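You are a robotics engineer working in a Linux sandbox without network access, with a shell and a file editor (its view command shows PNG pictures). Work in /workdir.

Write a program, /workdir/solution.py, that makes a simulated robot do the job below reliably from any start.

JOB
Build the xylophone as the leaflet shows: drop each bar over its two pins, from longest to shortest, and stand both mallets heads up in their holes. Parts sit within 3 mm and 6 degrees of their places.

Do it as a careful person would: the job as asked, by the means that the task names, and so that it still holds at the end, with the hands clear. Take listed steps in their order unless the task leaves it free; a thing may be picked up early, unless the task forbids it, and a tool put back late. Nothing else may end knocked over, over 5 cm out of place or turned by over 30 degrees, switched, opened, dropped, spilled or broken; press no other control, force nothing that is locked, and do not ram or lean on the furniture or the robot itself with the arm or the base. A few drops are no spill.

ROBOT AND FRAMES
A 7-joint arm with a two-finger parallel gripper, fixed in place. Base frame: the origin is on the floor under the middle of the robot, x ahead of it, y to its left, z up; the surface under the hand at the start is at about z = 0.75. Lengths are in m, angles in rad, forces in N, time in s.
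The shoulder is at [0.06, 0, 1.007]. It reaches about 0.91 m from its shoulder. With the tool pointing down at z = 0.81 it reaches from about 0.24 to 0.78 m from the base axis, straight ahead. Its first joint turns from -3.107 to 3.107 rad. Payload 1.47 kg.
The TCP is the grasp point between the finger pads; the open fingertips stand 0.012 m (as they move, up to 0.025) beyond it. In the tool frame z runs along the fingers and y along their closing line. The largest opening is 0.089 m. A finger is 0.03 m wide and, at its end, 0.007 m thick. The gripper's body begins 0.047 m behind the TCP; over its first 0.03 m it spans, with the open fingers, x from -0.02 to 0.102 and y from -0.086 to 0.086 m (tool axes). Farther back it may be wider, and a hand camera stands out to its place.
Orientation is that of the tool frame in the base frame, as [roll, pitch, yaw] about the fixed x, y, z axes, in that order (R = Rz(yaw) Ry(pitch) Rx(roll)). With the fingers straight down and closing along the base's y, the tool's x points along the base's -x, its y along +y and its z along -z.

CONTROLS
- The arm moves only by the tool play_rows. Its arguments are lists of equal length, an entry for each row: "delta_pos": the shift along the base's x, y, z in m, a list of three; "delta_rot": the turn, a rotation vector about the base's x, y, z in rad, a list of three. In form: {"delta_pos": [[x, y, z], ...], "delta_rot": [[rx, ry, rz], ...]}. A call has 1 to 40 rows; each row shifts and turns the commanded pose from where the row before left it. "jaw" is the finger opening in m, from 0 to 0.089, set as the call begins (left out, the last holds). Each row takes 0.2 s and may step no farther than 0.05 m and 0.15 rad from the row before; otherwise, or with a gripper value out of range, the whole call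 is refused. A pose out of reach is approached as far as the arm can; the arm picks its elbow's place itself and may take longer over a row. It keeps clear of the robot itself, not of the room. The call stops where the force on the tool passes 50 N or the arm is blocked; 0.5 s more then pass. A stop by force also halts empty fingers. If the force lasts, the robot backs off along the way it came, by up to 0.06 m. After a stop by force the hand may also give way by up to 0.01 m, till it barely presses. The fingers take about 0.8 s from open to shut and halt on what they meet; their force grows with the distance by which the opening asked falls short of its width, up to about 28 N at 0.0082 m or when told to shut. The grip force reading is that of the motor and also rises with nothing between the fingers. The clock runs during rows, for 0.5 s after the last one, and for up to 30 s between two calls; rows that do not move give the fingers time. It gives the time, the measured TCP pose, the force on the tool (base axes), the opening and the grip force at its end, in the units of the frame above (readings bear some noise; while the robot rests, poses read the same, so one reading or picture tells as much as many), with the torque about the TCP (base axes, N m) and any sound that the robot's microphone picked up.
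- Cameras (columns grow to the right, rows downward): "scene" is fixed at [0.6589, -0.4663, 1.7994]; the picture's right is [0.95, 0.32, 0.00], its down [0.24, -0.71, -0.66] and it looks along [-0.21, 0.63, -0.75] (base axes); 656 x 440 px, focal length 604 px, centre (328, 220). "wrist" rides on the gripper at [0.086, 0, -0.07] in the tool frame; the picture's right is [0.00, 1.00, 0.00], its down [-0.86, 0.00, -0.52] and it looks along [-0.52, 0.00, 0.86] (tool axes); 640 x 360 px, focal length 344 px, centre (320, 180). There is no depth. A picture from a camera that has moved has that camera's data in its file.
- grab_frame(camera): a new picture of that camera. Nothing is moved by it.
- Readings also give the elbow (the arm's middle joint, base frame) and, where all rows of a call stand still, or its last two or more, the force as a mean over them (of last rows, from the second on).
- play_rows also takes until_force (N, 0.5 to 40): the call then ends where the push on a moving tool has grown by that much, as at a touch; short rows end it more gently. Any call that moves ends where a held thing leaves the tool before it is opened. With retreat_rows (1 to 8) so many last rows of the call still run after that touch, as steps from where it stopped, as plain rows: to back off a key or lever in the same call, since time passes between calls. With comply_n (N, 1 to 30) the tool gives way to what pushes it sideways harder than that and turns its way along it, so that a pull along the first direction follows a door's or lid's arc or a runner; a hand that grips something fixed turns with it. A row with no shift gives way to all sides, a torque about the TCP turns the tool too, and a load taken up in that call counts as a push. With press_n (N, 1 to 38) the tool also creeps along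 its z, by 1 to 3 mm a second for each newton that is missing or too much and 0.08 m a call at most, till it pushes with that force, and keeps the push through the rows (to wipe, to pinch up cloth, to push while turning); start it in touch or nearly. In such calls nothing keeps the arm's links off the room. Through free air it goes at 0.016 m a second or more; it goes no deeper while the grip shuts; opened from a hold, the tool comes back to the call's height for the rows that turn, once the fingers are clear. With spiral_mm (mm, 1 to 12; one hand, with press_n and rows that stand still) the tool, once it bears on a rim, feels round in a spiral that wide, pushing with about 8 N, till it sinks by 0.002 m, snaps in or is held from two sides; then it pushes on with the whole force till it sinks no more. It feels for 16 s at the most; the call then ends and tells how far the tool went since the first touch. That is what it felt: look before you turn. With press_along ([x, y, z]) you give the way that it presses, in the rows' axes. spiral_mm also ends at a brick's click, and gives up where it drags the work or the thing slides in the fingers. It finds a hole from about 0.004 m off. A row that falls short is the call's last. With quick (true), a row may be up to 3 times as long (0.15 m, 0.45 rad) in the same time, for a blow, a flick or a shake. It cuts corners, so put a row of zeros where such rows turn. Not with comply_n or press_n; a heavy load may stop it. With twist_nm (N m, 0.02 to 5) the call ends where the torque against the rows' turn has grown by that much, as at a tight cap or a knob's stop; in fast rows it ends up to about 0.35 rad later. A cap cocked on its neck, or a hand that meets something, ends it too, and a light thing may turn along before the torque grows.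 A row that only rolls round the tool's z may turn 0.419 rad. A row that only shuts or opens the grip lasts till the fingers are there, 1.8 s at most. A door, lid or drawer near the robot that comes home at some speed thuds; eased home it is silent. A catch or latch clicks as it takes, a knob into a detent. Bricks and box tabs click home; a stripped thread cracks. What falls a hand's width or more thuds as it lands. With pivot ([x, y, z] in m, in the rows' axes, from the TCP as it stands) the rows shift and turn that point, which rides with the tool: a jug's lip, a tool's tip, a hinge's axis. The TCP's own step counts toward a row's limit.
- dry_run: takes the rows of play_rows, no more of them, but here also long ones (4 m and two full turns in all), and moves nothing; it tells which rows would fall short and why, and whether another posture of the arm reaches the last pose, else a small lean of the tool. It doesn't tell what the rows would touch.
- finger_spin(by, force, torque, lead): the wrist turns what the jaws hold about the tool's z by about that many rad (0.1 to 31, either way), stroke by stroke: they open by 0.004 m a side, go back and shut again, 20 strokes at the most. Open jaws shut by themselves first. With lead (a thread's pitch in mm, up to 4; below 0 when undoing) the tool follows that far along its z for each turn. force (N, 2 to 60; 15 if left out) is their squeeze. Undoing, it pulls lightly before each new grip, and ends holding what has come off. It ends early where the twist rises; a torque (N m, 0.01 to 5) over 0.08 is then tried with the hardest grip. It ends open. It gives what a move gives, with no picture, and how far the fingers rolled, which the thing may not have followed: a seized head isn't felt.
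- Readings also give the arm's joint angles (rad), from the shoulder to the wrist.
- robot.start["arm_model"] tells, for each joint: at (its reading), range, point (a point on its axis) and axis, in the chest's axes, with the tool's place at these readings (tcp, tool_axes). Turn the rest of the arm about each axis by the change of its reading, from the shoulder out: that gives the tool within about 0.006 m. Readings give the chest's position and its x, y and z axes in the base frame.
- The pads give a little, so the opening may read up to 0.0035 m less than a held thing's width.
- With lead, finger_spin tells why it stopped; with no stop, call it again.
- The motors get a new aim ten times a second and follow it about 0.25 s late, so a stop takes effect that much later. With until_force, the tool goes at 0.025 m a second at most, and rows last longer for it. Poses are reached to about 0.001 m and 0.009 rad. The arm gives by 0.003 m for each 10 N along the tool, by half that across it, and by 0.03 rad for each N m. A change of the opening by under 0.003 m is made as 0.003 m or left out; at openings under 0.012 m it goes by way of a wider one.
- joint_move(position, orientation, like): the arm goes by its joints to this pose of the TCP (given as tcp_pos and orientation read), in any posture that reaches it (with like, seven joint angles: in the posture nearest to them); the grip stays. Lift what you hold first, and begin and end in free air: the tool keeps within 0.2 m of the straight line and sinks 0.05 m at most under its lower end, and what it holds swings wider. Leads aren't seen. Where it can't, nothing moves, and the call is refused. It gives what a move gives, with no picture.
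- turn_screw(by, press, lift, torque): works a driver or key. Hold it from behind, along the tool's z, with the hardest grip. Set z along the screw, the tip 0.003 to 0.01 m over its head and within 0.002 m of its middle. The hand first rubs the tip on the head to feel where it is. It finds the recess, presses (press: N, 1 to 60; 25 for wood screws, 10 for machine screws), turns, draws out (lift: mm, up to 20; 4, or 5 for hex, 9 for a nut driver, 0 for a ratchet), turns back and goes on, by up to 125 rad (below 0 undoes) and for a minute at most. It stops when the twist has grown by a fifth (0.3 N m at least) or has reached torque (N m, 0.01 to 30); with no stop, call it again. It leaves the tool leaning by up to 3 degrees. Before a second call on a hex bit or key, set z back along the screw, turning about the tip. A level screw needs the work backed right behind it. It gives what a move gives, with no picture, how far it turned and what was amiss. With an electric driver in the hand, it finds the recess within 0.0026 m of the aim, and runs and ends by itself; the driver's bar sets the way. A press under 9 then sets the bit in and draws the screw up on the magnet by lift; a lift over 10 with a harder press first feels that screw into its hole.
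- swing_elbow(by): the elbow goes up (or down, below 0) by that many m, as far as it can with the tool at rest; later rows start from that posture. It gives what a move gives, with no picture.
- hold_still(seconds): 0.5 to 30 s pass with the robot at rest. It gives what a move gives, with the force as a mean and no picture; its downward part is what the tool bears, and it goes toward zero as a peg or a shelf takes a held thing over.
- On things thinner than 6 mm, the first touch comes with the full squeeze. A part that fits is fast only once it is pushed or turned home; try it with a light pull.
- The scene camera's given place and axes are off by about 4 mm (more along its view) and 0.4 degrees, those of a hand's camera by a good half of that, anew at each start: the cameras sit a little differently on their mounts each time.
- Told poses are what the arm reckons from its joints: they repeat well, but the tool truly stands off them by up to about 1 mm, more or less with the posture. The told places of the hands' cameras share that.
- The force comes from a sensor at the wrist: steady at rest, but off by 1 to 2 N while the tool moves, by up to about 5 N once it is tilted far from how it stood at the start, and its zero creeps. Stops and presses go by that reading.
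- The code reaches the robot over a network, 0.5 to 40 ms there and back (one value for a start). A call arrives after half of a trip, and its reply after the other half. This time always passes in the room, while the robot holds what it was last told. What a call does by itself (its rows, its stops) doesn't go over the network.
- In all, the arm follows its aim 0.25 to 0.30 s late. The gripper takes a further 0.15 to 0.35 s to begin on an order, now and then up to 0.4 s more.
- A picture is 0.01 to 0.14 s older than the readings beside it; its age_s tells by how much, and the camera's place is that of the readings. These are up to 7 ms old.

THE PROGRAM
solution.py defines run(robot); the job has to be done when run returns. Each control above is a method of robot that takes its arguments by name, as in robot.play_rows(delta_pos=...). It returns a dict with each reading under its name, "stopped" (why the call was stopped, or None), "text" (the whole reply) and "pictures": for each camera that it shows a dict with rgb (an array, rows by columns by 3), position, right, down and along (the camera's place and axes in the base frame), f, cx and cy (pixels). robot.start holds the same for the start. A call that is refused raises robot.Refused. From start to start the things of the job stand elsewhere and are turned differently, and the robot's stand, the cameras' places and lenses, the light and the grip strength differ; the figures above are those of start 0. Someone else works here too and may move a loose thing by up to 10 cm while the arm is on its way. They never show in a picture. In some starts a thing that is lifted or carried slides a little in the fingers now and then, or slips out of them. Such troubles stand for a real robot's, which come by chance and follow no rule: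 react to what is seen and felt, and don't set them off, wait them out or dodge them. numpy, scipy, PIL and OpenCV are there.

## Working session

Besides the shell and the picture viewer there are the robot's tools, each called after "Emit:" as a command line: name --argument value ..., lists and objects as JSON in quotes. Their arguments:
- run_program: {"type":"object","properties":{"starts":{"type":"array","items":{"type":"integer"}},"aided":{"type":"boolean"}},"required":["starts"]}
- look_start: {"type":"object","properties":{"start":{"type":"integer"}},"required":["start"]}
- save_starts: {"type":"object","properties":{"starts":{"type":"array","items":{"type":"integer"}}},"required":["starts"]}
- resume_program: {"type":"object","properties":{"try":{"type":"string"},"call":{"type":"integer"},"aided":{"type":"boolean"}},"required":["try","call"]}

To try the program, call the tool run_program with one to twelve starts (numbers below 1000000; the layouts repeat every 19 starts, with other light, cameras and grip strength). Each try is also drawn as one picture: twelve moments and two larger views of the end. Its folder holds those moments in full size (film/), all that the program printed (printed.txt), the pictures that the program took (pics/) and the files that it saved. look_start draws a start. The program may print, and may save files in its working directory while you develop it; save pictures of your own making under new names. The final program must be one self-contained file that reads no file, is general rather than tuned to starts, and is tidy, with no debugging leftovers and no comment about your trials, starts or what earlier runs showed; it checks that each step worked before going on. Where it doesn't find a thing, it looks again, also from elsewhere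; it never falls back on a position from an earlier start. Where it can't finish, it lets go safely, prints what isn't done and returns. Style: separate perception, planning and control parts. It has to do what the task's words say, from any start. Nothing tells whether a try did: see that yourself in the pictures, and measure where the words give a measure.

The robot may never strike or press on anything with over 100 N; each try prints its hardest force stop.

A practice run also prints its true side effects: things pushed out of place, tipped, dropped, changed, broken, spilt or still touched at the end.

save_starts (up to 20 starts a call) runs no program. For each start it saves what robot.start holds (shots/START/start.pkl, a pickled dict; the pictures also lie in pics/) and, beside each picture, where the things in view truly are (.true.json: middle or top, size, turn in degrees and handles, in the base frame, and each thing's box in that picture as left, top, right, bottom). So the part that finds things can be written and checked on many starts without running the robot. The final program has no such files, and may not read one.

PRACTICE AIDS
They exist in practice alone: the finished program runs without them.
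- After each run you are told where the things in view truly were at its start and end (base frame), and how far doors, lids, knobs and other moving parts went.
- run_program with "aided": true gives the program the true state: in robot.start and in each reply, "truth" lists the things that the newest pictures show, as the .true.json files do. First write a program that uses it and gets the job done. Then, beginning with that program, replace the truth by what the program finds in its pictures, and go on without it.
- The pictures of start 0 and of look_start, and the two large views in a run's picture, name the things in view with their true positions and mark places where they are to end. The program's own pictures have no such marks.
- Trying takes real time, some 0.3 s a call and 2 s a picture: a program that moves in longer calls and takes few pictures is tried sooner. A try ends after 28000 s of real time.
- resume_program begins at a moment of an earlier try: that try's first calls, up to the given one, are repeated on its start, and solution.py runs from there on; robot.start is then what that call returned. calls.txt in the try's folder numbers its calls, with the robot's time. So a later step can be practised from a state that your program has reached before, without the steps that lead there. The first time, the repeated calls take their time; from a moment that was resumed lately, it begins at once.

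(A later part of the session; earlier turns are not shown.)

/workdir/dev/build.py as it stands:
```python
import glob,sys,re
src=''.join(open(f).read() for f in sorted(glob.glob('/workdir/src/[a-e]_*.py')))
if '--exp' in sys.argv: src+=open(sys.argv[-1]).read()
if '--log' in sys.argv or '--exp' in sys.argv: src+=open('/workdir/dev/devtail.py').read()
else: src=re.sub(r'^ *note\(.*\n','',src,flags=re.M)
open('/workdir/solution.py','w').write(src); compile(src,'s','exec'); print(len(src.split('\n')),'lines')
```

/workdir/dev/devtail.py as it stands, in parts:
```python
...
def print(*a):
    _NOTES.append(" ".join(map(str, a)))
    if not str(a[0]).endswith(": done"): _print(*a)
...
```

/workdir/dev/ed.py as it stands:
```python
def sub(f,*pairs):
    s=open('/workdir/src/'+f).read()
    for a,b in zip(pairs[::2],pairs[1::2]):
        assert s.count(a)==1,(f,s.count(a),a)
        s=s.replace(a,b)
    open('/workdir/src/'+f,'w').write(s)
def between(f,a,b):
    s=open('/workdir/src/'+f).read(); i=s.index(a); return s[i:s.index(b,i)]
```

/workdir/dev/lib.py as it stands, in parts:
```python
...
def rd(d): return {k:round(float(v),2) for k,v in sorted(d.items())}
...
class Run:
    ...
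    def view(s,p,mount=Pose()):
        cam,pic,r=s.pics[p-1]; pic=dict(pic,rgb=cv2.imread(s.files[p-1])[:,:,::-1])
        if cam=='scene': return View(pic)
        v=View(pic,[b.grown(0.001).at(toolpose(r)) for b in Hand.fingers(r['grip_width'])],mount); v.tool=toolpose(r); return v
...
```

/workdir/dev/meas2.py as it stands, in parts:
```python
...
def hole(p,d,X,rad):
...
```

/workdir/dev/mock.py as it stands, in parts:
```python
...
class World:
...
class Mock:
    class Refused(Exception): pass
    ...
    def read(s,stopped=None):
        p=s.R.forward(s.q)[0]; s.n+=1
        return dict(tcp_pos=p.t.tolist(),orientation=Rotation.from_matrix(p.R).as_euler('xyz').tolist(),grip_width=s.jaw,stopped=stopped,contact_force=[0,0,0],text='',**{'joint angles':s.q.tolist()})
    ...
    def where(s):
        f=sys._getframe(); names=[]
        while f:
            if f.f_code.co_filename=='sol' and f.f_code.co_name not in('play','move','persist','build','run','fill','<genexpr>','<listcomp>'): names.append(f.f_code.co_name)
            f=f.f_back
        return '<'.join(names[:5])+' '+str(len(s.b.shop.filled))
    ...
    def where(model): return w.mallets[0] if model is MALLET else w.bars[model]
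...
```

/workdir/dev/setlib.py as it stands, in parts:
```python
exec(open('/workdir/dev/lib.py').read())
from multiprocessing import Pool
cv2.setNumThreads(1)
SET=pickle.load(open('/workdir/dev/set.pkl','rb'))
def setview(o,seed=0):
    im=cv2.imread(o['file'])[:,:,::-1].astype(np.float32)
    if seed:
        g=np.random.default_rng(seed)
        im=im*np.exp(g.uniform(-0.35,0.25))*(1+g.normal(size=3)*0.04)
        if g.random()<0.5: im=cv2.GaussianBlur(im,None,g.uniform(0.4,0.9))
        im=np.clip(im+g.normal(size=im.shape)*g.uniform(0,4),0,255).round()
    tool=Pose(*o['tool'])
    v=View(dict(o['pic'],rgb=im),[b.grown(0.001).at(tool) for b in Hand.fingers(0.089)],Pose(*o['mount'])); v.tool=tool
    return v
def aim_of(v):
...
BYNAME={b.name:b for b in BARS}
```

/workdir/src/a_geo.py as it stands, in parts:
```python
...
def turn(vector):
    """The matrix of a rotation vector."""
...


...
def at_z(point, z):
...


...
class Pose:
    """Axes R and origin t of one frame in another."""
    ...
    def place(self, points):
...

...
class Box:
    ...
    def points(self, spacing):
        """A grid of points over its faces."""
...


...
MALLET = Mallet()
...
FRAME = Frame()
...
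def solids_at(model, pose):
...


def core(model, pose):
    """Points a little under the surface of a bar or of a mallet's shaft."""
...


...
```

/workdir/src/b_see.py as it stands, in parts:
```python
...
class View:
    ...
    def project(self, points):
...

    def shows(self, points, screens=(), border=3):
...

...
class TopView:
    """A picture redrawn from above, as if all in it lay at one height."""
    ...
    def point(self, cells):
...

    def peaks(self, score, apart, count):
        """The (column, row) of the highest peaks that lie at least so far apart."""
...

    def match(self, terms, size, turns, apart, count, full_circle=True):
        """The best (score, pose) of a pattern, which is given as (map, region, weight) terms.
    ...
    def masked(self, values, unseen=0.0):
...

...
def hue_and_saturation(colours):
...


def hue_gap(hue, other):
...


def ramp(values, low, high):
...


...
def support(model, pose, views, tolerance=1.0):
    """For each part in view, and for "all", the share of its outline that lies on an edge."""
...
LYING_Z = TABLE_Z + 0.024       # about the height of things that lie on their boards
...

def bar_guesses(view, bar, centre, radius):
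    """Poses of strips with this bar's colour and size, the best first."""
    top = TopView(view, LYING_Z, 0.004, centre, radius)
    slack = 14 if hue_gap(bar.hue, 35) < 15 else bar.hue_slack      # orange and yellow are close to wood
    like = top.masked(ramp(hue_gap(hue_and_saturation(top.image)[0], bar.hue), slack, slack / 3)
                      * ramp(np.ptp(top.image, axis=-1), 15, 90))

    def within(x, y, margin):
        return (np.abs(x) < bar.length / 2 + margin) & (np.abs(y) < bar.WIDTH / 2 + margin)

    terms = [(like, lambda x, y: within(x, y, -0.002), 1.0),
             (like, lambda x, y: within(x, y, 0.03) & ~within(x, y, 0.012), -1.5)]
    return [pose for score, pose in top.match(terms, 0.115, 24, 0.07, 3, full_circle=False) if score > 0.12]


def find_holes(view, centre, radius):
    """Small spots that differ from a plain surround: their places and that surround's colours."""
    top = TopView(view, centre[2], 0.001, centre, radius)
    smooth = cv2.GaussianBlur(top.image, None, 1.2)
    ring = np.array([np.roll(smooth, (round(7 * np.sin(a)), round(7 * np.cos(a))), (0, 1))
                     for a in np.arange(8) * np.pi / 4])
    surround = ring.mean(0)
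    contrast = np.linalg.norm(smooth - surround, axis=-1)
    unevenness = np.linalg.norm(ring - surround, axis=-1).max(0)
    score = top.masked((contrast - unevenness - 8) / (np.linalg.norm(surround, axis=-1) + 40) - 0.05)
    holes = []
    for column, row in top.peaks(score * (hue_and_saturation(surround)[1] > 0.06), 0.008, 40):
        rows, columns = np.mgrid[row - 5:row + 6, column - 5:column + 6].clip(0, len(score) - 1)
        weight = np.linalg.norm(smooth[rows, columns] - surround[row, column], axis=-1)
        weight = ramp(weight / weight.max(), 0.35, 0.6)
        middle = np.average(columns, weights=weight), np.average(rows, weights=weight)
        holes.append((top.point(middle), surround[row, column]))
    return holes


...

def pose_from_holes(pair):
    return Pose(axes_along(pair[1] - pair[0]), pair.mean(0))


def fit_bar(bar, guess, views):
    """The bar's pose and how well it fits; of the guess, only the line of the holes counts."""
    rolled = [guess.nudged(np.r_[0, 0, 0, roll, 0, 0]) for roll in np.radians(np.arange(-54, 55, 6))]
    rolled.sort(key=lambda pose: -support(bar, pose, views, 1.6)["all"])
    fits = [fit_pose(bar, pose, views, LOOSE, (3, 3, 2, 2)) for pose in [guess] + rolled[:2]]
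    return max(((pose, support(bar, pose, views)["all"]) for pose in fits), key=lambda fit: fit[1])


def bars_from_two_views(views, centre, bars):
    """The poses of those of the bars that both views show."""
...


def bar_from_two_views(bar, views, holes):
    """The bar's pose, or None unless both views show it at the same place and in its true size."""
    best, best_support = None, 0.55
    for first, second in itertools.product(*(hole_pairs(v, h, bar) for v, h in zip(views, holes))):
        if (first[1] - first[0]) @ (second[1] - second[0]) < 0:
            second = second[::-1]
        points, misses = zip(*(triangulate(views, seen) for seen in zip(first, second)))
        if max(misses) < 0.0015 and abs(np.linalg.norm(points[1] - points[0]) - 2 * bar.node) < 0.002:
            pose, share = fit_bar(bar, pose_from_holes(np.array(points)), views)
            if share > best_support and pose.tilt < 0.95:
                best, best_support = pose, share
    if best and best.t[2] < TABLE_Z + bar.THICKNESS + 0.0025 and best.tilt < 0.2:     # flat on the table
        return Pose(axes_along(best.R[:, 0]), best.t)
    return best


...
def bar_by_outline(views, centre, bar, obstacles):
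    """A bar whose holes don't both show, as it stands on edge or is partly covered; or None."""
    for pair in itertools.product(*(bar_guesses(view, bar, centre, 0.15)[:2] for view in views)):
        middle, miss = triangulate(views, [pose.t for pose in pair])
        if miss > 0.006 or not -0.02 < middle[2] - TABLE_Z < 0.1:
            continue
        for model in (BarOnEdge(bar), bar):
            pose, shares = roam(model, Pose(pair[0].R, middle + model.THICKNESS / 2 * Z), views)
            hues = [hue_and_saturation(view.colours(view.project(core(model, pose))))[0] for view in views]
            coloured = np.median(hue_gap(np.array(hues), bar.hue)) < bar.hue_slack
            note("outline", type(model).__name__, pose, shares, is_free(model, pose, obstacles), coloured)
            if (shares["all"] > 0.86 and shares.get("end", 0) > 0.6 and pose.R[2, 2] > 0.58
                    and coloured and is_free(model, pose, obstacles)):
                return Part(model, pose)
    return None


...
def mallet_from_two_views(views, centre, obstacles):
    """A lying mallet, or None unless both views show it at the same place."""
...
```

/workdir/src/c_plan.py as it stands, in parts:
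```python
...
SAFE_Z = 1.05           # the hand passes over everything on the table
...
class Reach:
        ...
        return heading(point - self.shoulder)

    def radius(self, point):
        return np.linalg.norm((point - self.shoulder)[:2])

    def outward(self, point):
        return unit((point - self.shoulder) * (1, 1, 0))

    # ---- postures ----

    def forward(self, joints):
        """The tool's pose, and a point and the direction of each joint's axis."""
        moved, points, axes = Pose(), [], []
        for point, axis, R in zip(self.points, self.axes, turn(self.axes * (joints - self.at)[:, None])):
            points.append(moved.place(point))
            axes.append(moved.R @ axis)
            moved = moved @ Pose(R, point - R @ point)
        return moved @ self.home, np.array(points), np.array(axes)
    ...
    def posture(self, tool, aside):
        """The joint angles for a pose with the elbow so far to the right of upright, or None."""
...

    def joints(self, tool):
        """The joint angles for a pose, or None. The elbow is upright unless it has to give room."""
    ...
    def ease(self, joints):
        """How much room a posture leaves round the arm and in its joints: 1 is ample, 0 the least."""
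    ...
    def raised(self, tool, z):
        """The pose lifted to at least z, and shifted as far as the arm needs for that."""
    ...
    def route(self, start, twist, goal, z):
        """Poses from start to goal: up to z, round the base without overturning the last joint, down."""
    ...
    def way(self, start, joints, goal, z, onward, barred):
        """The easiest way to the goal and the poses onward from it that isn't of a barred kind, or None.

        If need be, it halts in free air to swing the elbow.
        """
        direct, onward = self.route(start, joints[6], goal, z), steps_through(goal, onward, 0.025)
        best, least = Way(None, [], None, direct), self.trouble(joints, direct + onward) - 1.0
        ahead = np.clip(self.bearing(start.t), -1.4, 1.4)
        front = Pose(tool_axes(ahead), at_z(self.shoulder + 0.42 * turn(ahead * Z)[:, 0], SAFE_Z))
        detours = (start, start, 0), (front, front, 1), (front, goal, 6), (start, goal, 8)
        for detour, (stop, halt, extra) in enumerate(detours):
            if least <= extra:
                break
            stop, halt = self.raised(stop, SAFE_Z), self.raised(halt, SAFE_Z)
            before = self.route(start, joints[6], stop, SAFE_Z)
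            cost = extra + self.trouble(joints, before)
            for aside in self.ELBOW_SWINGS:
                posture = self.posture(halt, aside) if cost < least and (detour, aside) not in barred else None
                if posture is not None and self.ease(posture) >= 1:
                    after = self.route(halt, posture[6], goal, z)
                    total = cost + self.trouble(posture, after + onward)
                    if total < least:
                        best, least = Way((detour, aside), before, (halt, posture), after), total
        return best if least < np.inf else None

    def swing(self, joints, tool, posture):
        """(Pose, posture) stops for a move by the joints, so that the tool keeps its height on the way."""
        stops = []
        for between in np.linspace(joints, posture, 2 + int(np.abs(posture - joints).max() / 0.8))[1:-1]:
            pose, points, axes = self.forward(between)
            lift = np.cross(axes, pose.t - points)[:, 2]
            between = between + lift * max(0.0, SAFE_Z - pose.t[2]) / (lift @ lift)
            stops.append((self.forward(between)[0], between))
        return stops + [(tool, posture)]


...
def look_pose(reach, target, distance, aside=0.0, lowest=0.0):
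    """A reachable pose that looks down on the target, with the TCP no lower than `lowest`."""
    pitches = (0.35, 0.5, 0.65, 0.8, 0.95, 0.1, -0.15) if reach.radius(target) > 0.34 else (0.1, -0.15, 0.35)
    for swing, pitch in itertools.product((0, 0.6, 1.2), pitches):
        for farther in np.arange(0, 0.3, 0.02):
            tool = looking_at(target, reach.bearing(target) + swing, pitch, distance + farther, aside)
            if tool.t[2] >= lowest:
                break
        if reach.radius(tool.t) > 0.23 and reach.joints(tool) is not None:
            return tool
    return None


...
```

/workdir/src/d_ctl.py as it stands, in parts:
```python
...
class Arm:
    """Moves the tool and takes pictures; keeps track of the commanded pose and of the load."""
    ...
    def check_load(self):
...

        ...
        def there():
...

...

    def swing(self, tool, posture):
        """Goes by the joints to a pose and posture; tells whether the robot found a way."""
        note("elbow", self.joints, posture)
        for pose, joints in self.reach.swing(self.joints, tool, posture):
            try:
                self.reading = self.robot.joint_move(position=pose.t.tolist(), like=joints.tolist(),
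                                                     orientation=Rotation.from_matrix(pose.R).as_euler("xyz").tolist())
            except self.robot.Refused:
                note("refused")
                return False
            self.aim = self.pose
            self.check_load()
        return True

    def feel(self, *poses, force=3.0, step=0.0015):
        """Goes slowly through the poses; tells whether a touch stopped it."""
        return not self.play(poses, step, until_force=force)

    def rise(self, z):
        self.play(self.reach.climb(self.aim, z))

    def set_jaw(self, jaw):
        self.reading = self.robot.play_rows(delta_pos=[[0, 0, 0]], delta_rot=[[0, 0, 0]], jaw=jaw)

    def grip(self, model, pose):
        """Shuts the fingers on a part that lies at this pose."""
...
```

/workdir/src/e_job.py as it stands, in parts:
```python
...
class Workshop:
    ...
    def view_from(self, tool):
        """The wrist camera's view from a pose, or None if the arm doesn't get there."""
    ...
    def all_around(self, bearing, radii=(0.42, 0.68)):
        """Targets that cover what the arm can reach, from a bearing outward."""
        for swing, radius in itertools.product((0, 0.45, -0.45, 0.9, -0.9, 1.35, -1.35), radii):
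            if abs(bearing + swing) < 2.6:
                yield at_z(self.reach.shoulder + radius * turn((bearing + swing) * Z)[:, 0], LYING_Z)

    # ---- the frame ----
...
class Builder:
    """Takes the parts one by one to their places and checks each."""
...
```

View /tmp/m.png

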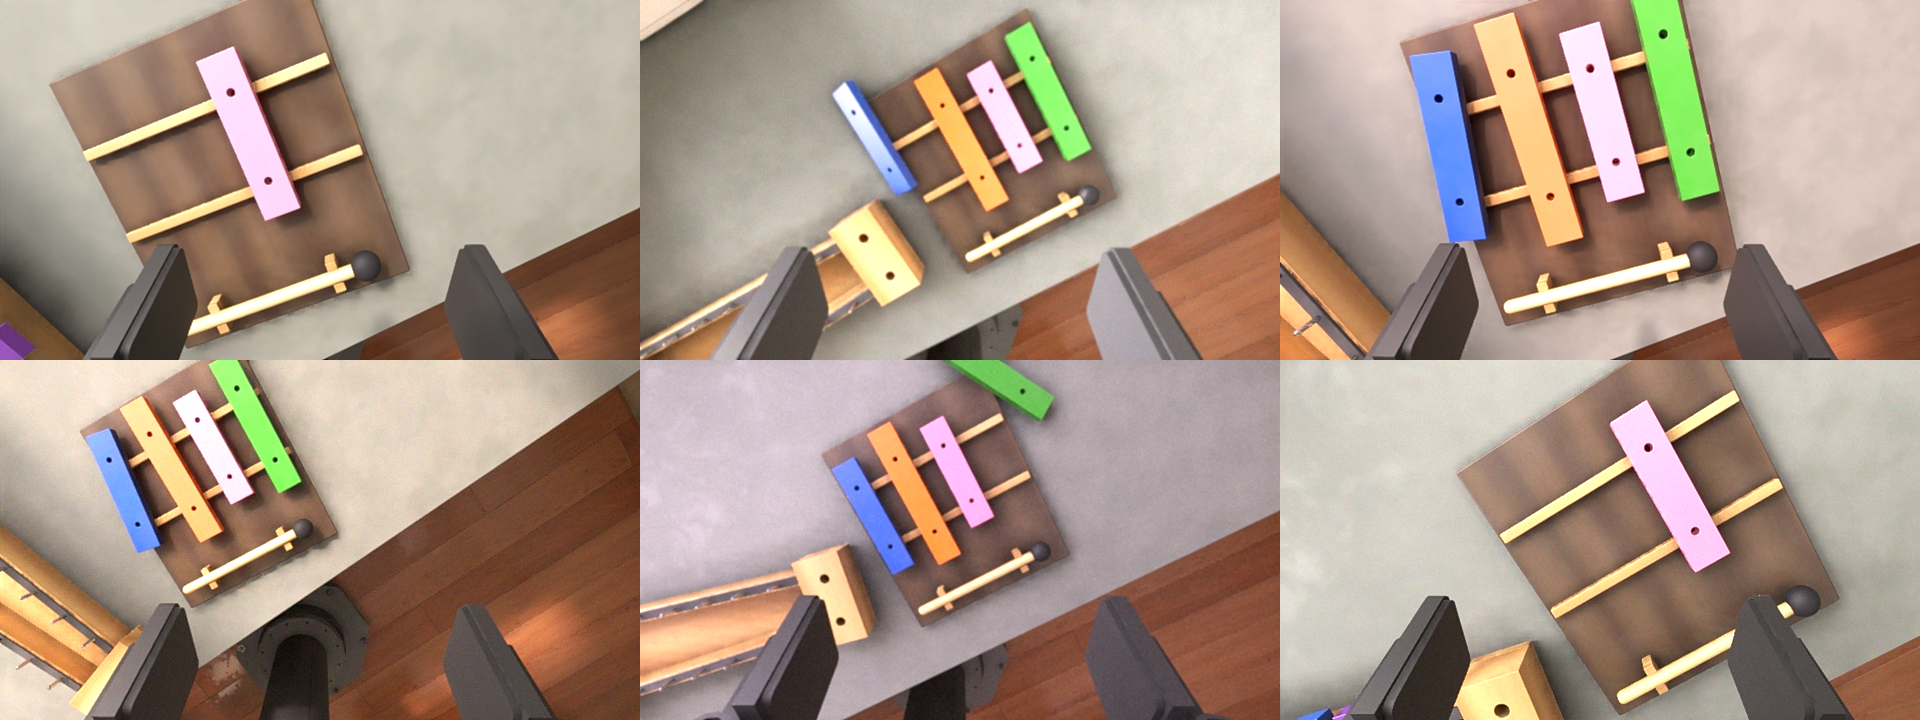

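```bash
cd /workdir && cp -r src old/src_v8 && python3 - <<'E'
exec(open('/workdir/dev/ed.py').read())
sub('b_see.py',
'''def bar_guesses(view, bar, centre, radius):
''','''def hue_error(colours, bar):
    """How far the colours are off the bar's hue; a channel at full scale may truly be brighter."""
    colours = np.asarray(colours)[..., None, :]
    gains = np.where(colours > 248, list(itertools.product((1, 1.2), repeat=3)), 1)
    return hue_gap(hue_and_saturation(colours * gains)[0], bar.hue).min(-1)


def bar_guesses(view, bar, centre, radius):
''',
'''    like = top.masked(ramp(hue_gap(hue_and_saturation(top.image)[0], bar.hue), slack, slack / 3)
                      * ramp(np.ptp(top.image, axis=-1), 15, 90))
''','''    like = top.masked(ramp(hue_error(top.image, bar), slack, slack / 3) * ramp(np.ptp(top.image, axis=-1), 15, 90))
''',
between('b_see.py','def find_holes(','def pose_from_holes('),
'''Hole = namedtuple("Hole", "point surround clarity")


def find_holes(view, centre, radius):
    """Small spots that differ from a plain surround which is coloured or washed out by the light."""
    top = TopView(view, centre[2], 0.001, centre, radius)
    smooth = cv2.GaussianBlur(top.image, None, 1.2)
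    ring = np.array([np.roll(smooth, (round(7 * np.sin(a)), round(7 * np.cos(a))), (0, 1))
                     for a in np.arange(8) * np.pi / 4])
    surround = ring.mean(0)
    contrast = np.linalg.norm(smooth - surround, axis=-1)
    unevenness = np.linalg.norm(ring - surround, axis=-1).max(0)
    score = top.masked((contrast - unevenness - 8) / (np.linalg.norm(surround, axis=-1) + 40) - 0.05)
    painted = (hue_and_saturation(surround)[1] > 0.06) | (surround.max(-1) > 235)
    holes = []
    for column, row in top.peaks(score * painted, 0.008, 40):
        rows, columns = np.mgrid[row - 5:row + 6, column - 5:column + 6].clip(0, len(score) - 1)
        weight = np.linalg.norm(smooth[rows, columns] - surround[row, column], axis=-1)
        weight = ramp(weight / weight.max(), 0.35, 0.6)
        middle = np.average(columns, weights=weight), np.average(rows, weights=weight)
        holes.append(Hole(top.point(middle), surround[row, column], score[row, column]))
    return holes


def hole_pairs(view, holes, bar):
    """The pairs of holes that may be this bar's. Clear holes in a plain strip of its colour come first."""
    mine = [hole for hole in holes if hue_error(hole.surround, bar) < bar.hue_slack]
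    pairs = []
    for first, second in itertools.combinations(mine, 2):
        stretch = np.linalg.norm(second.point - first.point) / (2 * bar.node)
        line = first.point + np.r_[-0.22, np.linspace(0.15, 0.85, 9), 1.22][:, None] * (second.point - first.point)
        if not 0.75 < stretch < 1.45 or view.shows(line).sum() < 6:
            continue
        colours = view.colours(view.project(line[view.shows(line)]))
        errors = np.sort(hue_error(colours, bar)) / bar.hue_slack
        mottle = np.abs(colours - np.median(colours, axis=0)).mean() / colours.mean()
        if errors[-3] < 1:
            cost = (errors.mean() + abs(stretch - 1) / 0.15 + 2 * ramp(mottle, 0.02, 0.15)
                    + 2 * ramp(min(first.clarity, second.clarity), 0.2, 0))
            pairs.append((cost, np.array([first.point, second.point])))
    return [pair for _, pair in sorted(pairs, key=lambda scored: scored[0])[:3]]


''',
'''            hues = [hue_and_saturation(view.colours(view.project(core(model, pose))))[0] for view in views]
            coloured = np.median(hue_gap(np.array(hues), bar.hue)) < bar.hue_slack
''','''            colours = [view.colours(view.project(core(model, pose))) for view in views]
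            coloured = np.median(hue_error(colours, bar)) < bar.hue_slack
''')
E
time OMP_NUM_THREADS=1 OPENBLAS_NUM_THREADS=1 timeout 570 python3 dev/t_pairs.py 1
```

```text
0 red bar 173 holes missed 0 {0: 173}
0 orange bar 178 holes missed 0 {0: 178}
0 yellow bar 174 holes missed 0 {0: 174}
0 green bar 166 holes missed 0 {0: 166}
0 teal bar 277 holes missed 0 {0: 277}
0 blue bar 257 holes missed 0 {0: 257}
0 purple bar 343 holes missed 0 {0: 343}
0 pink bar 376 holes missed 0 {0: 376}
1 red bar 173 holes missed 0 {0: 173}
1 orange bar 178 holes missed 0 {0: 178}
1 yellow bar 174 holes missed 0 {0: 173, 9: 1}
1 green bar 166 holes missed 0 {0: 166}
1 teal bar 277 holes missed 0 {0: 277}
1 blue bar 257 holes missed 0 {0: 257}
1 purple bar 343 holes missed 0 {0: 343}
1 pink bar 376 holes missed 0 {0: 373, 9: 3}
[('yellow bar', 9, '017_start5023', 27, 1054), ('pink bar', 9, '017_start5023', 34, 1057), ('pink bar', 9, '017_start5023', 59, 1066), ('pink bar', 9, '021_start20015', 19, 1579)]
[]
real	3m49.343s
user	6m48.069s
sys	0m42.879s
```

```bash
cd /workdir && python3 - <<'E'
exec(open('/workdir/dev/ed.py').read())
sub('b_see.py',
'''    """The bar's pose and how well it fits; of the guess, only the line of the holes counts."""''',
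'''    """The bar's pose and its support; of the guess, only the line of the holes counts."""''',
'''    return max(((pose, support(bar, pose, views)["all"]) for pose in fits), key=lambda fit: fit[1])
''','''    return max(((pose, support(bar, pose, views)) for pose in fits), key=lambda fit: fit[1]["all"])
''',
'''            pose, share = fit_bar(bar, pose_from_holes(np.array(points)), views)
            if share > best_support and pose.tilt < 0.95:
                best, best_support = pose, share
''','''            pose, shares = fit_bar(bar, pose_from_holes(np.array(points)), views)
            note("candidate", bar.name, pose, shares, np.linalg.norm(points[1] - points[0]) - 2 * bar.node)
            if shares["all"] > best_support and shares.get("end", 1) > 0.3 and pose.tilt < 0.95:
                best, best_support = pose, shares["all"]
''')
E
cat > dev/t_meas.py <<'E'
import os; os.environ['NOTES']='1'
exec(open('/workdir/dev/setlib.py').read())
import collections
CAND=[]
def note(*a):
    if a[0]=='candidate': CAND.append(a[1:])
KEY={(o['run'],o['p']):o for o in SET}
JOBS=[]
for run in sorted({o['run'] for o in SET}):
    for l in open(f'/workdir/runs/{run}/notes.txt'):
        m=re.match(r'\s+#\d+/p(\d+) measure (\w+ bar|mallet) (\[.*?\]) (\S+)',l)
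        if m and (run,int(m.group(1))-1) in KEY and (run,int(m.group(1))) in KEY: JOBS.append((run,int(m.group(1)),m.group(2),np.array(eval(m.group(3))),float(m.group(4))))
def job(a):
    (run,p,name,target,low),seed=a
    os_=[KEY[run,p-1],KEY[run,p]]; vs=[setview(o,seed) for o in os_]; o=os_[1]; res=[]
    if name=='mallet':
        true=[Pose(*m) for m in o['mallets'] if np.linalg.norm(Pose(*m).place(MALLET.MIDDLE)-target)<0.04]
        got=mallet_from_two_views(vs,target,solids_at(FRAME,Pose(*o['frame'])))
        if true: res.append(('mallet','miss' if got is None else 'ok' if np.linalg.norm(got.pose.t-true[0].t)<0.006 else 'WRONG',run,p,seed,low))
        elif got: res.append(('mallet','FALSE',run,p,seed,low))
        return res,[]
    CAND.clear()
    found=bars_from_two_views(vs,target,{BYNAME[n] for n in o['bars']})
    c=[(n,np.linalg.norm(pose.t-o['bars'][n][1])<0.008,sh,d,run,p,seed) for n,pose,sh,d in CAND]
    for n,pose in o['bars'].items():
        bar=BYNAME[n]; pose=Pose(*pose); got=found.get(bar)
        vis=all(v.shows(pose.place(bar.holes),border=14).all() for v in vs) and np.linalg.norm(pose.t-target)<0.12
        if got is not None: res.append((n,'ok' if np.linalg.norm(got.t-pose.t)<0.006 else 'WRONG',run,p,seed,low))
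        elif vis: res.append((n,'miss',run,p,seed,low))
    return res,c
if __name__=='__main__':
    J=[j for j in JOBS if (j[2]=='mallet')==(sys.argv[1]=='mallet')][::int(sys.argv[2])]
    with Pool(2) as p: out=p.map(job,[(j,int(s)*(i+1)) for s in sys.argv[3:] for i,j in enumerate(J)],4)
    R=sum((o[0] for o in out),[]); C=sum((o[1] for o in out),[])
    for aug in (0,1):
        for n in list(BYNAME)+['mallet']:
            c=collections.Counter(x[1] for x in R if x[0]==n and (x[4]>0)==aug)
            if c: print(aug,n,dict(c))
    print([x for x in R if x[1]!='ok'])
    if C:
        T=[c for c in C if c[1]]
        print('true: all',np.percentile([c[2]['all'] for c in T],[0,1,5,50]),'end',np.percentile([c[2].get('end',1) for c in T],[0,1,5,50]),'d',np.percentile([c[3]*1000 for c in T],[0,1,5,50,95,99,100]))
        for c in C:
            if not c[1] and c[2]['all']>0.45: print('false',c[0],rd(c[2]),round(c[3]*1000,1),c[4:])
E
time OMP_NUM_THREADS=1 OPENBLAS_NUM_THREADS=1 timeout 575 python3 dev/t_meas.py bar 1 0 1
```

```text
0 red bar {'ok': 71}
0 orange bar {'ok': 73}
0 yellow bar {'ok': 79}
0 green bar {'ok': 82}
0 teal bar {'ok': 110}
0 blue bar {'ok': 108}
0 purple bar {'ok': 161}
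0 pink bar {'ok': 175}
1 red bar {'ok': 71}
1 orange bar {'ok': 72}
1 yellow bar {'ok': 79, 'miss': 1}
1 green bar {'ok': 82}
1 teal bar {'ok': 110}
1 blue bar {'ok': 108}
1 purple bar {'ok': 162}
1 pink bar {'ok': 172, 'miss': 3}
[('yellow bar', 'miss', '015_start16', 29, 136, 0.885), ('pink bar', 'miss', '017_start5023', 20, 235, 1.05), ('pink bar', 'miss', '017_start5023', 34, 238, 0.885), ('pink bar', 'miss', '017_start5023', 58, 242, 0.885)]
true: all [0.6225 0.7873 0.8537 0.9784] end [0.5417 0.7702 0.9167 1.    ] d [-0.6768 -0.4926 -0.3451 -0.057   0.2752  1.2956  1.9337]
false orange bar {'all': 0.94, 'end': 0.0, 'hole': 0.97, 'side': 1.0} -2.0 ('017_start2020', 17, 0)
false yellow bar {'all': 0.58, 'end': 0.19, 'hole': 0.61, 'side': 0.63} -0.3 ('017_start7025', 20, 0)
false orange bar {'all': 0.49, 'end': 0.17, 'hole': 0.51, 'side': 0.52} -1.7 ('017_start7025', 20, 0)
false orange bar {'all': 0.47, 'end': 0.17, 'hole': 0.51, 'side': 0.49} -2.0 ('021_start20019', 29, 0)
false green bar {'all': 0.48, 'end': 0.08, 'hole': 0.71, 'side': 0.43} 0.9 ('021_start20022', 34, 0)
false purple bar {'all': 0.91, 'end': 0.0, 'hole': 0.93, 'side': 1.0} -1.9 ('015_start16', 51, 140)
false orange bar {'all': 0.53, 'end': 0.29, 'hole': 0.56, 'side': 0.54} -1.7 ('017_start7025', 20, 258)
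false orange bar {'all': 0.5, 'end': 0.21, 'hole': 0.53, 'side': 0.54} -1.9 ('021_start20019', 29, 378)
real	3m36.557s
user	6m51.854s
sys	0m16.057s
```

```bash
cd /workdir && sed -i 's/shares.get("end", 1) > 0.3 and pose.tilt/shares.get("end", 1) > 0.4 and pose.tilt/' src/b_see.py && time OMP_NUM_THREADS=1 OPENBLAS_NUM_THREADS=1 timeout 575 python3 dev/t_meas.py mallet 1 0 1
```

```text
0 mallet {'ok': 148}
1 mallet {'ok': 148}
[]
real	4m32.503s
user	8m54.624s
sys	0m1.569s
```

```bash
cd /workdir; cat dev/mock.py; grep -h "refused" runs/01[4-9]*/notes.txt runs/021*/notes.txt | wc -l; grep -c "refused" runs/01[4-9]*/notes.txt runs/021*/notes.txt | grep -v ":0"; grep -B3 -A6 "out of reach" runs/021_start20022/notes.txt | cut -c1-200;  grep -B6 -A8 "askew" runs/021_start20009/notes.txt | cut -c1-200
```

```text
# kinematic mock of the whole job on random layouts; perception replaced by truth
exec(open('/workdir/dev/lib.py').read())
import io, contextlib
ST=start(0)
def seg_dist(P,a,b):
    t=np.clip((P-a)@(b-a)/((b-a)@(b-a)),0,1); return np.linalg.norm(P-(a+t[:,None]*(b-a)),axis=1)
class World:
    def __init__(s,seed):
        g=np.random.default_rng(seed); s.g=g; sh=np.array([.06,0,0])
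        while True:
            b=np.radians(g.choice([g.uniform(38,64),g.uniform(38,64),g.uniform(-5,5),g.uniform(85,92)])); r=g.uniform(.38,.62); yaw=g.uniform(-np.pi,np.pi)
            n=turn(np.round(b/(np.pi/4))*np.pi/4*Z)[:,0]
            s.frame=Pose(turn(yaw*Z),at_z(sh+r*turn(b*Z)[:,0],TABLE_Z))
            if min((s.frame.place(p)-sh)@n for p in [(.2,.055,0),(.2,-.055,0),(-.2,.07,0),(-.2,-.07,0)])>.225 and max(np.linalg.norm((s.frame.place(p)-sh)[:2]) for p in [(-.16,0,0),(.12,0,0)])<.7 and np.linalg.norm((s.frame.place((.175,0,0))-sh)[:2])<.73: break
        t=np.cross(Z,n); s.bars={}; s.mallets=[]; depth=(s.frame.t-sh)@n
        for side,cols in ((1,(4,0,6,2)),(-1,(5,1,7,3))):
            off=g.uniform(.31,.38); d=np.clip(depth+g.uniform(-.06,.04),.4,.6)
            lat=(s.frame.t-sh)@t+side*off
            c=sh+n*d+t*lat; B=Pose(turn((heading(t)+g.uniform(-.25,.25)*(g.random()<.5))*Z),c)
            for k,ci in enumerate(cols):
                p=B@Pose(turn(np.pi/2*Z),(side*(k-1.5)*.053,0,.777))
                if k==3 and g.random()<.3: p=Pose(turn(g.uniform(-1,1)*Z)@p.R,at_z(p.t+B.R@(side*g.uniform(.03,.08),g.uniform(-.05,.08),0),.77))
                if np.linalg.norm((p.t-sh)[:2])>.79: p=p.shifted(-unit((p.t-sh)*(1,1,0))*(np.linalg.norm((p.t-sh)[:2])-.79))
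                s.bars[BARS[ci]]=p
            s.mallets.append((B@Pose(turn(np.pi*(g.random()<.2)*Z),(0,.122,.774))).nudged(np.r_[.085,0,0,0,0,0]))
        far=max((s.frame.place(p)-sh)@n for p in [(.2,.055,0),(.2,-.055,0),(-.2,.07,0),(-.2,-.07,0)])
        s.leaf=Box((0,-.19,.75),(.1,.19,1.015),Pose(axes_along(n),sh+n*max(far+.12,depth+.28)+t*((s.frame.t-sh)@t+g.uniform(-.1,.1))))
        s.info=f'seed {seed} r{r:.2f} b{np.degrees(b):.0f} t{np.degrees(wrap(yaw-b)):.0f}'
class Mock:
    class Refused(Exception): pass
    def __init__(s,w):
        s.w=w; s.R=Reach(ST); s.q=np.array(ST['joint angles']); s.jaw=.089; s.start=ST; s.n=0; s.halts=0; s.rows=0; s.worst={}; s.ctx=''; s.aim=s.R.forward(s.q)[0]; s.hp={}
    def read(s,stopped=None):
        p=s.R.forward(s.q)[0]; s.n+=1
        return dict(tcp_pos=p.t.tolist(),orientation=Rotation.from_matrix(p.R).as_euler('xyz').tolist(),grip_width=s.jaw,stopped=stopped,contact_force=[0,0,0],text='',**{'joint angles':s.q.tolist()})
    def mark(s,k,v):
        if v<s.worst.get(k,(9,))[0]: s.worst[k]=(round(float(v),3),s.n,s.where())
    def where(s):
        f=sys._getframe(); names=[]
        while f:
            if f.f_code.co_filename=='sol' and f.f_code.co_name not in('play','move','persist','build','run','fill','<genexpr>','<listcomp>'): names.append(f.f_code.co_name)
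            f=f.f_back
        return '<'.join(names[:5])+' '+str(len(s.b.shop.filled))
    def check(s):
        p,pts,ax=s.R.forward(s.q); j=round(s.jaw,2)
        if j not in s.hp: s.hp[j]=np.vstack([np.vstack([b.points(.03) for b in Hand.fingers(j)[::2]]),np.vstack([b.points(.05) for b in Hand.BODY])])
        H=p.place(s.hp[j]); arm=s.b.arm; shop=s.b.shop
        L=np.vstack([b.at(p@arm.in_hand).points(.04) for b in arm.load.solids]) if arm.load else np.zeros((0,3))
        A=np.vstack([H,L,np.linspace(pts[5],pts[6],3)])
        s.mark('self',min(seg_dist(A,at_z(pts[0],.7),pts[0]+.02*Z).min()-.065,seg_dist(A,pts[1],pts[2]).min()-.06))
        s.mark('mast',min(np.linalg.norm(np.vstack([np.linspace(pts[1],pts[3],12),np.linspace(pts[3],pts[5],12)])[:,:2]-s.R.MAST,axis=1).min()-.075,np.linalg.norm(A[:,:2]-s.R.MAST,axis=1).min()-.03))
        s.mark('limit',min((s.q-s.R.range[:,0]).min(),(s.R.range[:,1]-s.q).min()))
        s.mark('leaf',min(s.w.leaf.distance(A).min(),s.w.leaf.distance(np.linspace(pts[3],pts[5],6)).min()-.05))
        links=np.vstack([np.linspace(pts[3],pts[5],8),np.linspace(pts[5],pts[6],3)])
        s.mark('linkz',links[:,2].min()-.05-.815)
        if shop.frame is not None:
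            ms=[b for sl in shop.filled if sl.model is MALLET for b in solids_at(MALLET,shop.frame@sl.pose)]
            if ms:
                if 'right_mallets' not in s.where() or p.t[2]>.98: s.mark('mallet',min(clearance(A,ms),clearance(links,ms)-.05))
        if not s.slow and 'lay_bar' not in s.where()[:8]: s.mark('frame',clearance(A,FRB(s.w)))
    def play_rows(s,delta_pos,delta_rot,jaw=None,until_force=None):
        if jaw is not None: s.jaw=max(jaw,s.w.width if s.w.width and jaw==0 else 0)
        s.slow=until_force is not None
        for d,w in zip(np.array(delta_pos,float),np.array(delta_rot,float)):
            assert np.linalg.norm(d)<=.05 and np.linalg.norm(w)<=.15
            s.rows+=1; q0=s.q
            for k in range(2):
                s.aim=Pose(turn(w/2)@s.aim.R,s.aim.t+d/2)
                for _ in range(12):
                    pose,pts,ax=s.R.forward(s.q); e=np.r_[s.aim.t-pose.t,turn_vector(s.aim.R@pose.R.T)]
                    if np.linalg.norm(e)<1e-4: break
                    W=np.ones(7)
                    for it in range(3):
                        J=np.c_[np.cross(ax,pose.t-pts),ax].T*W; dq=W*(J.T@np.linalg.solve(J@J.T+1e-5*np.eye(6),e)); dq/=max(1,abs(dq).max()/.3)
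                        out=(s.q+dq<s.R.range[:,0])|(s.q+dq>s.R.range[:,1])
                        if not out.any(): break
                        W[out]=0
                    s.q=np.clip(s.q+dq,*s.R.range.T)
            s.mark('speed',1-abs(s.q-q0).max())
            if np.linalg.norm(e)>.004:
                s.mark('short',-np.linalg.norm(e)); s.aim=s.R.forward(s.q)[0]; return s.read('short')
            if np.linalg.norm(d)>.004 or np.linalg.norm(w)>.01: s.check()
        return s.read()
    def joint_move(s,position,orientation,like): s.halts+=1; s.q=np.array(like); s.aim=s.R.forward(s.q)[0]; s.slow=False; s.check(); return s.read()
    def hold_still(s,seconds): return s.read()
def FRB(w):
    if not hasattr(w,'frb'): w.frb=[Box((-.197,-.085,0),(.14,.085,.065),w.frame),FRAME.screens[0].at(w.frame)]
    return w.frb
def simulate(seed,verbose=False,stress=False):
    t0=time.process_time(); w=World(seed); w.width=0; m=Mock(w); G=globals()
    class V:
        def behind(s,*a): return s
    Arm.scene_view=lambda s:V(); Arm.wrist_view=lambda s:V()
    Workshop.frame_in=lambda s,*a:w.frame; Workshop.track_frame=lambda s,*a:True; Workshop.sits=lambda s,sl,v:sl in s.filled or sys._getframe(1).f_code.co_name in('lay_bar','stand_mallet')
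    G['calibrate_mount']=lambda f,views:(f,Pose(),[1]*len(views))
    def where(model): return w.mallets[0] if model is MALLET else w.bars[model]
    G['mallet_guesses']=lambda *a:[w.mallets[0]]; G['bar_guesses']=lambda v,bar,*a:[w.bars[bar]]
    G['leads']=lambda v,model,c:[where(model).place(model.MIDDLE)]
    G['mallet_from_two_views']=lambda *a:Part(MALLET,w.mallets[0])
    G['bars_from_two_views']=lambda v,c,bars:{b:w.bars[b] for b in bars if np.linalg.norm(w.bars[b].t-c)<.15}
    def st(v,model,pose): w.width=model.GRIP_WIDTH; return pose
    G['still_there']=st; G['held_part']=lambda v,model,e,t:e; G['with_tip_at_height']=lambda mal,*a:mal; G['socket_centre']=lambda v,e:e
    leans=[.006*turn(w.g.uniform(0,6.3)*Z)[:,0],0*X]
    G['lean_of']=lambda *a:leans.pop() if leans else 0*X
    G['bare_places']=lambda v,c0:[Pose(turn(a*Z),at_z(c,TABLE_Z)) for a in (0,1.5) for c in (c0,c0+.1*X,c0-.1*X) if np.linalg.norm(c-w.frame.t)>.25]
    def feel(s,*poses,force=3.,step=.0015):
        if sys._getframe(1).f_code.co_name=='touch_block' and step<.002: s.play([s.aim.shifted(-.009*Z)],.005,until_force=1); return True
        return not s.play(poses,max(step,.0041),until_force=force)
    Arm.feel=feel
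    b=m.b=Builder(m)
    sm=Builder.stand_mallet
    def lay(tool):
        Builder.lay_down(b,tool); p=(tool or b.taken_at)@b.arm.in_hand
        if w.width==.01: w.mallets[0]=p
        else: w.bars[BARS[len(b.shop.filled)]]=p
    b.lay_down=lay
    def stand(slot): sm(b,slot); w.mallets.pop(0)
    b.stand_mallet=stand
    w.mallets.sort(key=lambda p:-w.frame.local(p.place(MALLET.MIDDLE))[0])
    buf=io.StringIO()
    with contextlib.redirect_stdout(buf): b.build(); b.free_hand()
    msgs=[l for l in buf.getvalue().split('\n') if l and not l.endswith('done')]
    lim=dict(self=.025,mast=.005,limit=.01,leaf=.02,linkz=.01,mallet=.008,frame=-.006,speed=.3,short=0)
    bad={k:v for k,v in m.worst.items() if v[0]<lim[k] or verbose}
    return f"{w.info} filled {len(b.shop.filled)} calls {m.n} rows {m.rows} halts {m.halts} cpu {time.process_time()-t0:.0f}"+''.join(f'\n     {k} {v}' for k,v in bad.items())+''.join('\n     > '+x for x in list(dict.fromkeys(msgs))[:4])
if __name__=='__main__':
    import multiprocessing as mp
    a,b=int(sys.argv[1]),int(sys.argv[2])
    with mp.Pool(os.cpu_count()) as p:
        for r in p.imap(simulate,range(a,b) if len(sys.argv)==3 else map(int,sys.argv[1:])):
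            if '\n' in r or b-a<9 or len(sys.argv)>3: print(r,flush=True)
31
runs/016_start14/notes.txt:1
runs/016_start5/notes.txt:10
runs/016_start9/notes.txt:11
runs/019_start16/notes.txt:1
runs/019_start4/notes.txt:4
runs/021_start20019/notes.txt:4
   #117/p34 grasp green bar [0.7978 0.0509 0.7755 yaw -153.0 pitch 7.3 roll -25.0] [13.4273, 20.6484, 26.8196] 0.0400 [0.7865, 0.0364, 0.7942] 0.0110
   #120/p35 pre mm[-0.2, 0.3, -0.2] deg[0.0, -0.1, 0.1] all=0.98 end=0.83 hole=1.00 side=1.00
   #123/p35 gripped 0.0281 mm[-0.0, -0.0, -0.0] deg[0.1, 0.0, -0.2]
green bar: its place is out of reach
   #127/p36 elbow [-0.712, -0.478, 0.639, 2.239, 0.393, 0.969, -0.297] [0.0498, -0.3728, -0.0, 2.2573, -0.0001, 0.9065, -0.0003]
   #142/p39 measure green bar [0.4057, 0.2328, 0.774] 1.0500 [0.4054 0.2317 0.7613 yaw -45.5 pitch -0.9 roll -0.0]
   #148/p41 measure green bar [0.4054, 0.2317, 0.7613] 0.8850 [0.4056 0.2312 0.7614 yaw -45.4 pitch -0.3 roll -0.0]
   #148/p41 grasp green bar [0.4056 0.2312 0.7614 yaw -45.4 pitch -0.3 roll -0.0] [-45.3973, -0.3236, -0.0] 0.0400 [0.4, 0.2368, 0.7755] 0.0110
   #151/p42 pre mm[0.3, 0.1, 0.1] deg[-0.0, -0.1, -0.1] all=1.00 end=1.00 hole=1.00 side=1.00
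   #154/p42 gripped 0.0281 mm[-0.0, 0.0, -0.0] deg[-0.2, -0.0, -0.1]
   #111/p32 in place yellow bar mm[0.8, 0.4, 0.6] deg[0.0, -0.3, 0.8] all=0.98 end=1.00 hole=0.95 side=1.00
yellow bar: done
   #117/p34 measure green bar [0.731, 0.0394, 0.7729] 0.8850 [0.7310 0.0392 0.7727 yaw -118.3 pitch -4.4 roll -30.7]
   #117/p34 grasp green bar [0.7310 0.0392 0.7727 yaw -118.3 pitch -4.4 roll -30.7] [61.7093, 4.3919, 9.322] 0.0424 [0.7269, 0.0311, 0.7871] 0.0110
   #120/p35 pre mm[0.3, 0.6, -0.2] deg[0.2, -0.1, -0.1] all=0.98 end=1.00 hole=1.00 side=0.97
   #123/p35 gripped 0.0304 mm[0.0, -1.5, -0.2] deg[21.4, 0.0, -0.1]
green bar: it sits askew in the fingers
   #141/p39 measure green bar [0.5107, 0.2709, 0.774] 1.0500 [0.5101 0.2709 0.7617 yaw -60.0 pitch 0.1 roll -0.0]
   #147/p41 measure green bar [0.5101, 0.2709, 0.7617] 0.8850 [0.5100 0.2707 0.7622 yaw -59.9 pitch -0.2 roll -0.0]
   #147/p41 grasp green bar [0.5100 0.2707 0.7622 yaw -59.9 pitch -0.2 roll -0.0] [120.0608, 8.8237, -0.0] 0.0400 [0.5152, 0.2616, 0.7781] 0.0110
   #150/p42 pre mm[0.3, 0.0, -0.1] deg[-0.0, 0.0, 0.0] all=1.00 end=1.00 hole=1.00 side=1.00
   #153/p42 gripped 0.0281 mm[-0.0, 0.2, -0.0] deg[-0.1, 0.0, 0.2]
   #154/p42 place [21.9586, 8.3605, 0.0527]
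   #158/p43 held mm[0.0, -0.4, -0.0] deg[-0.0, -0.4, 0.0] all=0.98 hole=0.95 side=1.00
   #158/p43 track mm[-0.1, -0.1, -0.1] deg[-0.0, -0.0, 0.0] all=0.91 felt=0.92 pin=0.94 plate=0.76
```

```bash
cd /workdir && python3 - <<'E'
exec(open('/workdir/dev/ed.py').read())
sub('c_plan.py',
'''    """A reachable pose that looks down on the target, with the TCP no lower than `lowest`."""
''','''    """A reachable pose that looks down on the target, with the TCP no lower than `lowest`; or None."""
    if not reach.covers(target):
        return None
''',
'''    # ---- postures ----
''','''    def covers(self, point):
        """Whether a point lies in the work area: not on the robot's stand, behind it or out of reach."""
        return 0.24 < self.radius(point) < 0.95 and abs(self.bearing(point)) < 2.6

    # ---- postures ----
''',
'''            stop, halt = self.raised(stop, SAFE_Z), self.raised(halt, SAFE_Z)
            before = self.route(start, joints[6], stop, SAFE_Z)
''','''            if stop.t[2] < SAFE_Z - 0.005:
                stop = self.raised(stop, SAFE_Z)
            before, halt = self.route(start, joints[6], stop, SAFE_Z), self.raised(halt, SAFE_Z)
''')
sub('e_job.py',
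'''            if abs(bearing + swing) < 2.6:
                yield at_z(self.reach.shoulder + radius * turn((bearing + swing) * Z)[:, 0], LYING_Z)
''','''            yield at_z(self.reach.shoulder + radius * turn((bearing + swing) * Z)[:, 0], LYING_Z)
''')
sub('d_ctl.py',
between('d_ctl.py','    def swing(self','    def feel('),
'''    def swing(self, tool, posture):
        """Goes by the joints to a pose and posture, or else back to where it was; tells whether it got there."""
        note("elbow", self.joints, posture)
        passed = []
        for stop in self.reach.swing(self.joints, tool, posture):
            passed.append((self.pose, self.joints))
            if not self.joint_move(*stop):
                for earlier in reversed(passed[:-1]):
                    self.joint_move(*earlier)
                return False
        return True

    def joint_move(self, tool, posture):
        """Tells whether the robot found a way."""
        try:
            self.reading = self.robot.joint_move(position=tool.t.tolist(), like=posture.tolist(),
                                                 orientation=Rotation.from_matrix(tool.R).as_euler("xyz").tolist())
        except self.robot.Refused:
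            note("refused")
            return False
        self.aim = self.pose
        self.check_load()
        return True

''')
E
cat > dev/t_wander.py <<'E'
exec(open('/workdir/dev/mock.py').read().split("if __name__")[0])
import multiprocessing as mp
def wander(seed):
    w=World(seed); w.width=0; m=Mock(w); g=w.g
    class V:
        def behind(s,*a): return s
    Arm.wrist_view=lambda s:V()
    jm=m.joint_move; cnt=[0,0]
    def joint_move(position,orientation,like):
        cnt[0]+=1
        if m.R.ease(np.array(like))<0.2 or g.random()<0.1: cnt[1]+=1; raise Mock.Refused()
        return jm(position,orientation,like)
    m.joint_move=joint_move
    b=m.b=Builder(m); shop=b.shop; shop.frame=w.frame; fails=[]; nolook=0
    for k in range(30):
        home=k%3==2
        bearing,r=(g.uniform(-1,2.6) if g.random()<.8 else g.uniform(-2.6,2.6)),g.uniform(.24,.95)
        t=w.frame.t+.03*Z if home else at_z(m.R.shoulder+r*turn(bearing*Z)[:,0],LYING_Z)
        tool=look_pose(b.reach,t,0.3 if g.random()<.5 else .24,g.choice([0,.05,-.05]),lowest=SAFE_Z)
        if tool is None: nolook+=1; continue
        if shop.view_from(tool) is None: fails.append(('HOME' if home else (round(bearing,2),round(r,2)),np.round(m.q,1).tolist()))
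    lim=dict(self=.025,mast=.005,limit=.01,linkz=.01,speed=.3,short=0)
    return f'{seed} nolook {nolook} jm {cnt} fails {fails} '+str({k:v for k,v in m.worst.items() if v[0]<lim.get(k,-9)})
if __name__=='__main__':
    with mp.Pool(2) as p:
        for r in p.imap(wander,range(int(sys.argv[1]),int(sys.argv[2]))): print(r,flush=True)
E
time OMP_NUM_THREADS=1 OPENBLAS_NUM_THREADS=1 timeout 575 python3 dev/t_wander.py 0 30 | cut -c1-420
```

```text
0 nolook 0 jm [49, 6] fails [((2.34, 0.29), [1.4, -0.2, -0.0, 2.0, -0.0, 1.3, 0.0])] {'mast': (0.001, 32, 'travel<view_from 0')}
1 nolook 0 jm [10, 0] fails [] {}
2 nolook 0 jm [9, 0] fails [] {}
3 nolook 0 jm [6, 0] fails [] {}
4 nolook 0 jm [42, 4] fails [] {'limit': (0.008, 34, 'travel<view_from 0')}
5 nolook 0 jm [16, 2] fails [] {}
6 nolook 0 jm [13, 1] fails [] {}
7 nolook 0 jm [29, 2] fails [] {}
8 nolook 0 jm [18, 3] fails [((2.56, 0.32), [0.9, -0.2, 0.5, 2.0, 0.1, 1.3, -0.1])] {}
9 nolook 0 jm [30, 3] fails [] {}
10 nolook 0 jm [31, 1] fails [] {}
11 nolook 0 jm [20, 3] fails [] {}
12 nolook 1 jm [52, 10] fails [] {}
13 nolook 0 jm [14, 1] fails [] {}
14 nolook 0 jm [15, 1] fails [] {}
15 nolook 0 jm [5, 1] fails [] {}
16 nolook 1 jm [14, 1] fails [] {}
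17 nolook 0 jm [33, 5] fails [] {}
18 nolook 0 jm [19, 4] fails [((2.55, 0.33), [1.2, -0.2, 0.2, 2.0, 0.0, 1.3, -0.0]), ((2.27, 0.71), [0.6, -0.4, -1.0, 2.0, -0.3, 1.4, 0.3])] {}
19 nolook 0 jm [16, 4] fails [((2.53, 0.94), [1.7, -0.2, -0.5, 2.0, -0.1, 1.3, 0.1])] {}
20 nolook 1 jm [5, 1] fails [] {}
21 nolook 0 jm [19, 2] fails [] {}
22 nolook 0 jm [14, 1] fails [] {'speed': (0.234, 34, 'travel<view_from 0')}
23 nolook 0 jm [15, 3] fails [((2.58, 0.34), [-1.0, 0.6, 1.8, 1.8, -0.5, 1.5, 0.4])] {}
24 nolook 0 jm [16, 1] fails [] {}
25 nolook 0 jm [29, 8] fails [('HOME', [2.2, -0.4, 0.4, 2.2, -0.2, 1.5, -0.4])] {}
26 nolook 0 jm [27, 1] fails [] {}
27 nolook 0 jm [21, 6] fails [((2.44, 0.25), [1.3, -0.2, 0.1, 2.0, 0.0, 1.3, -0.0])] {}
28 nolook 0 jm [16, 0] fails [] {}
29 nolook 0 jm [8, 1] fails [] {}
real	1m17.825s
user	2m31.367s
sys	0m0.128s
```

```bash
cd /workdir && python3 dev/build.py --log; OMP_NUM_THREADS=1 OPENBLAS_NUM_THREADS=1 timeout 400 python3 dev/mock.py 0 24 | cut -c1-200
```

```text
2111 lines
seed 17 r0.47 b60 t-86 filled 10 calls 191 rows 1297 halts 6 cpu 12
     > mallet 1: it has to be laid down and taken anew
```

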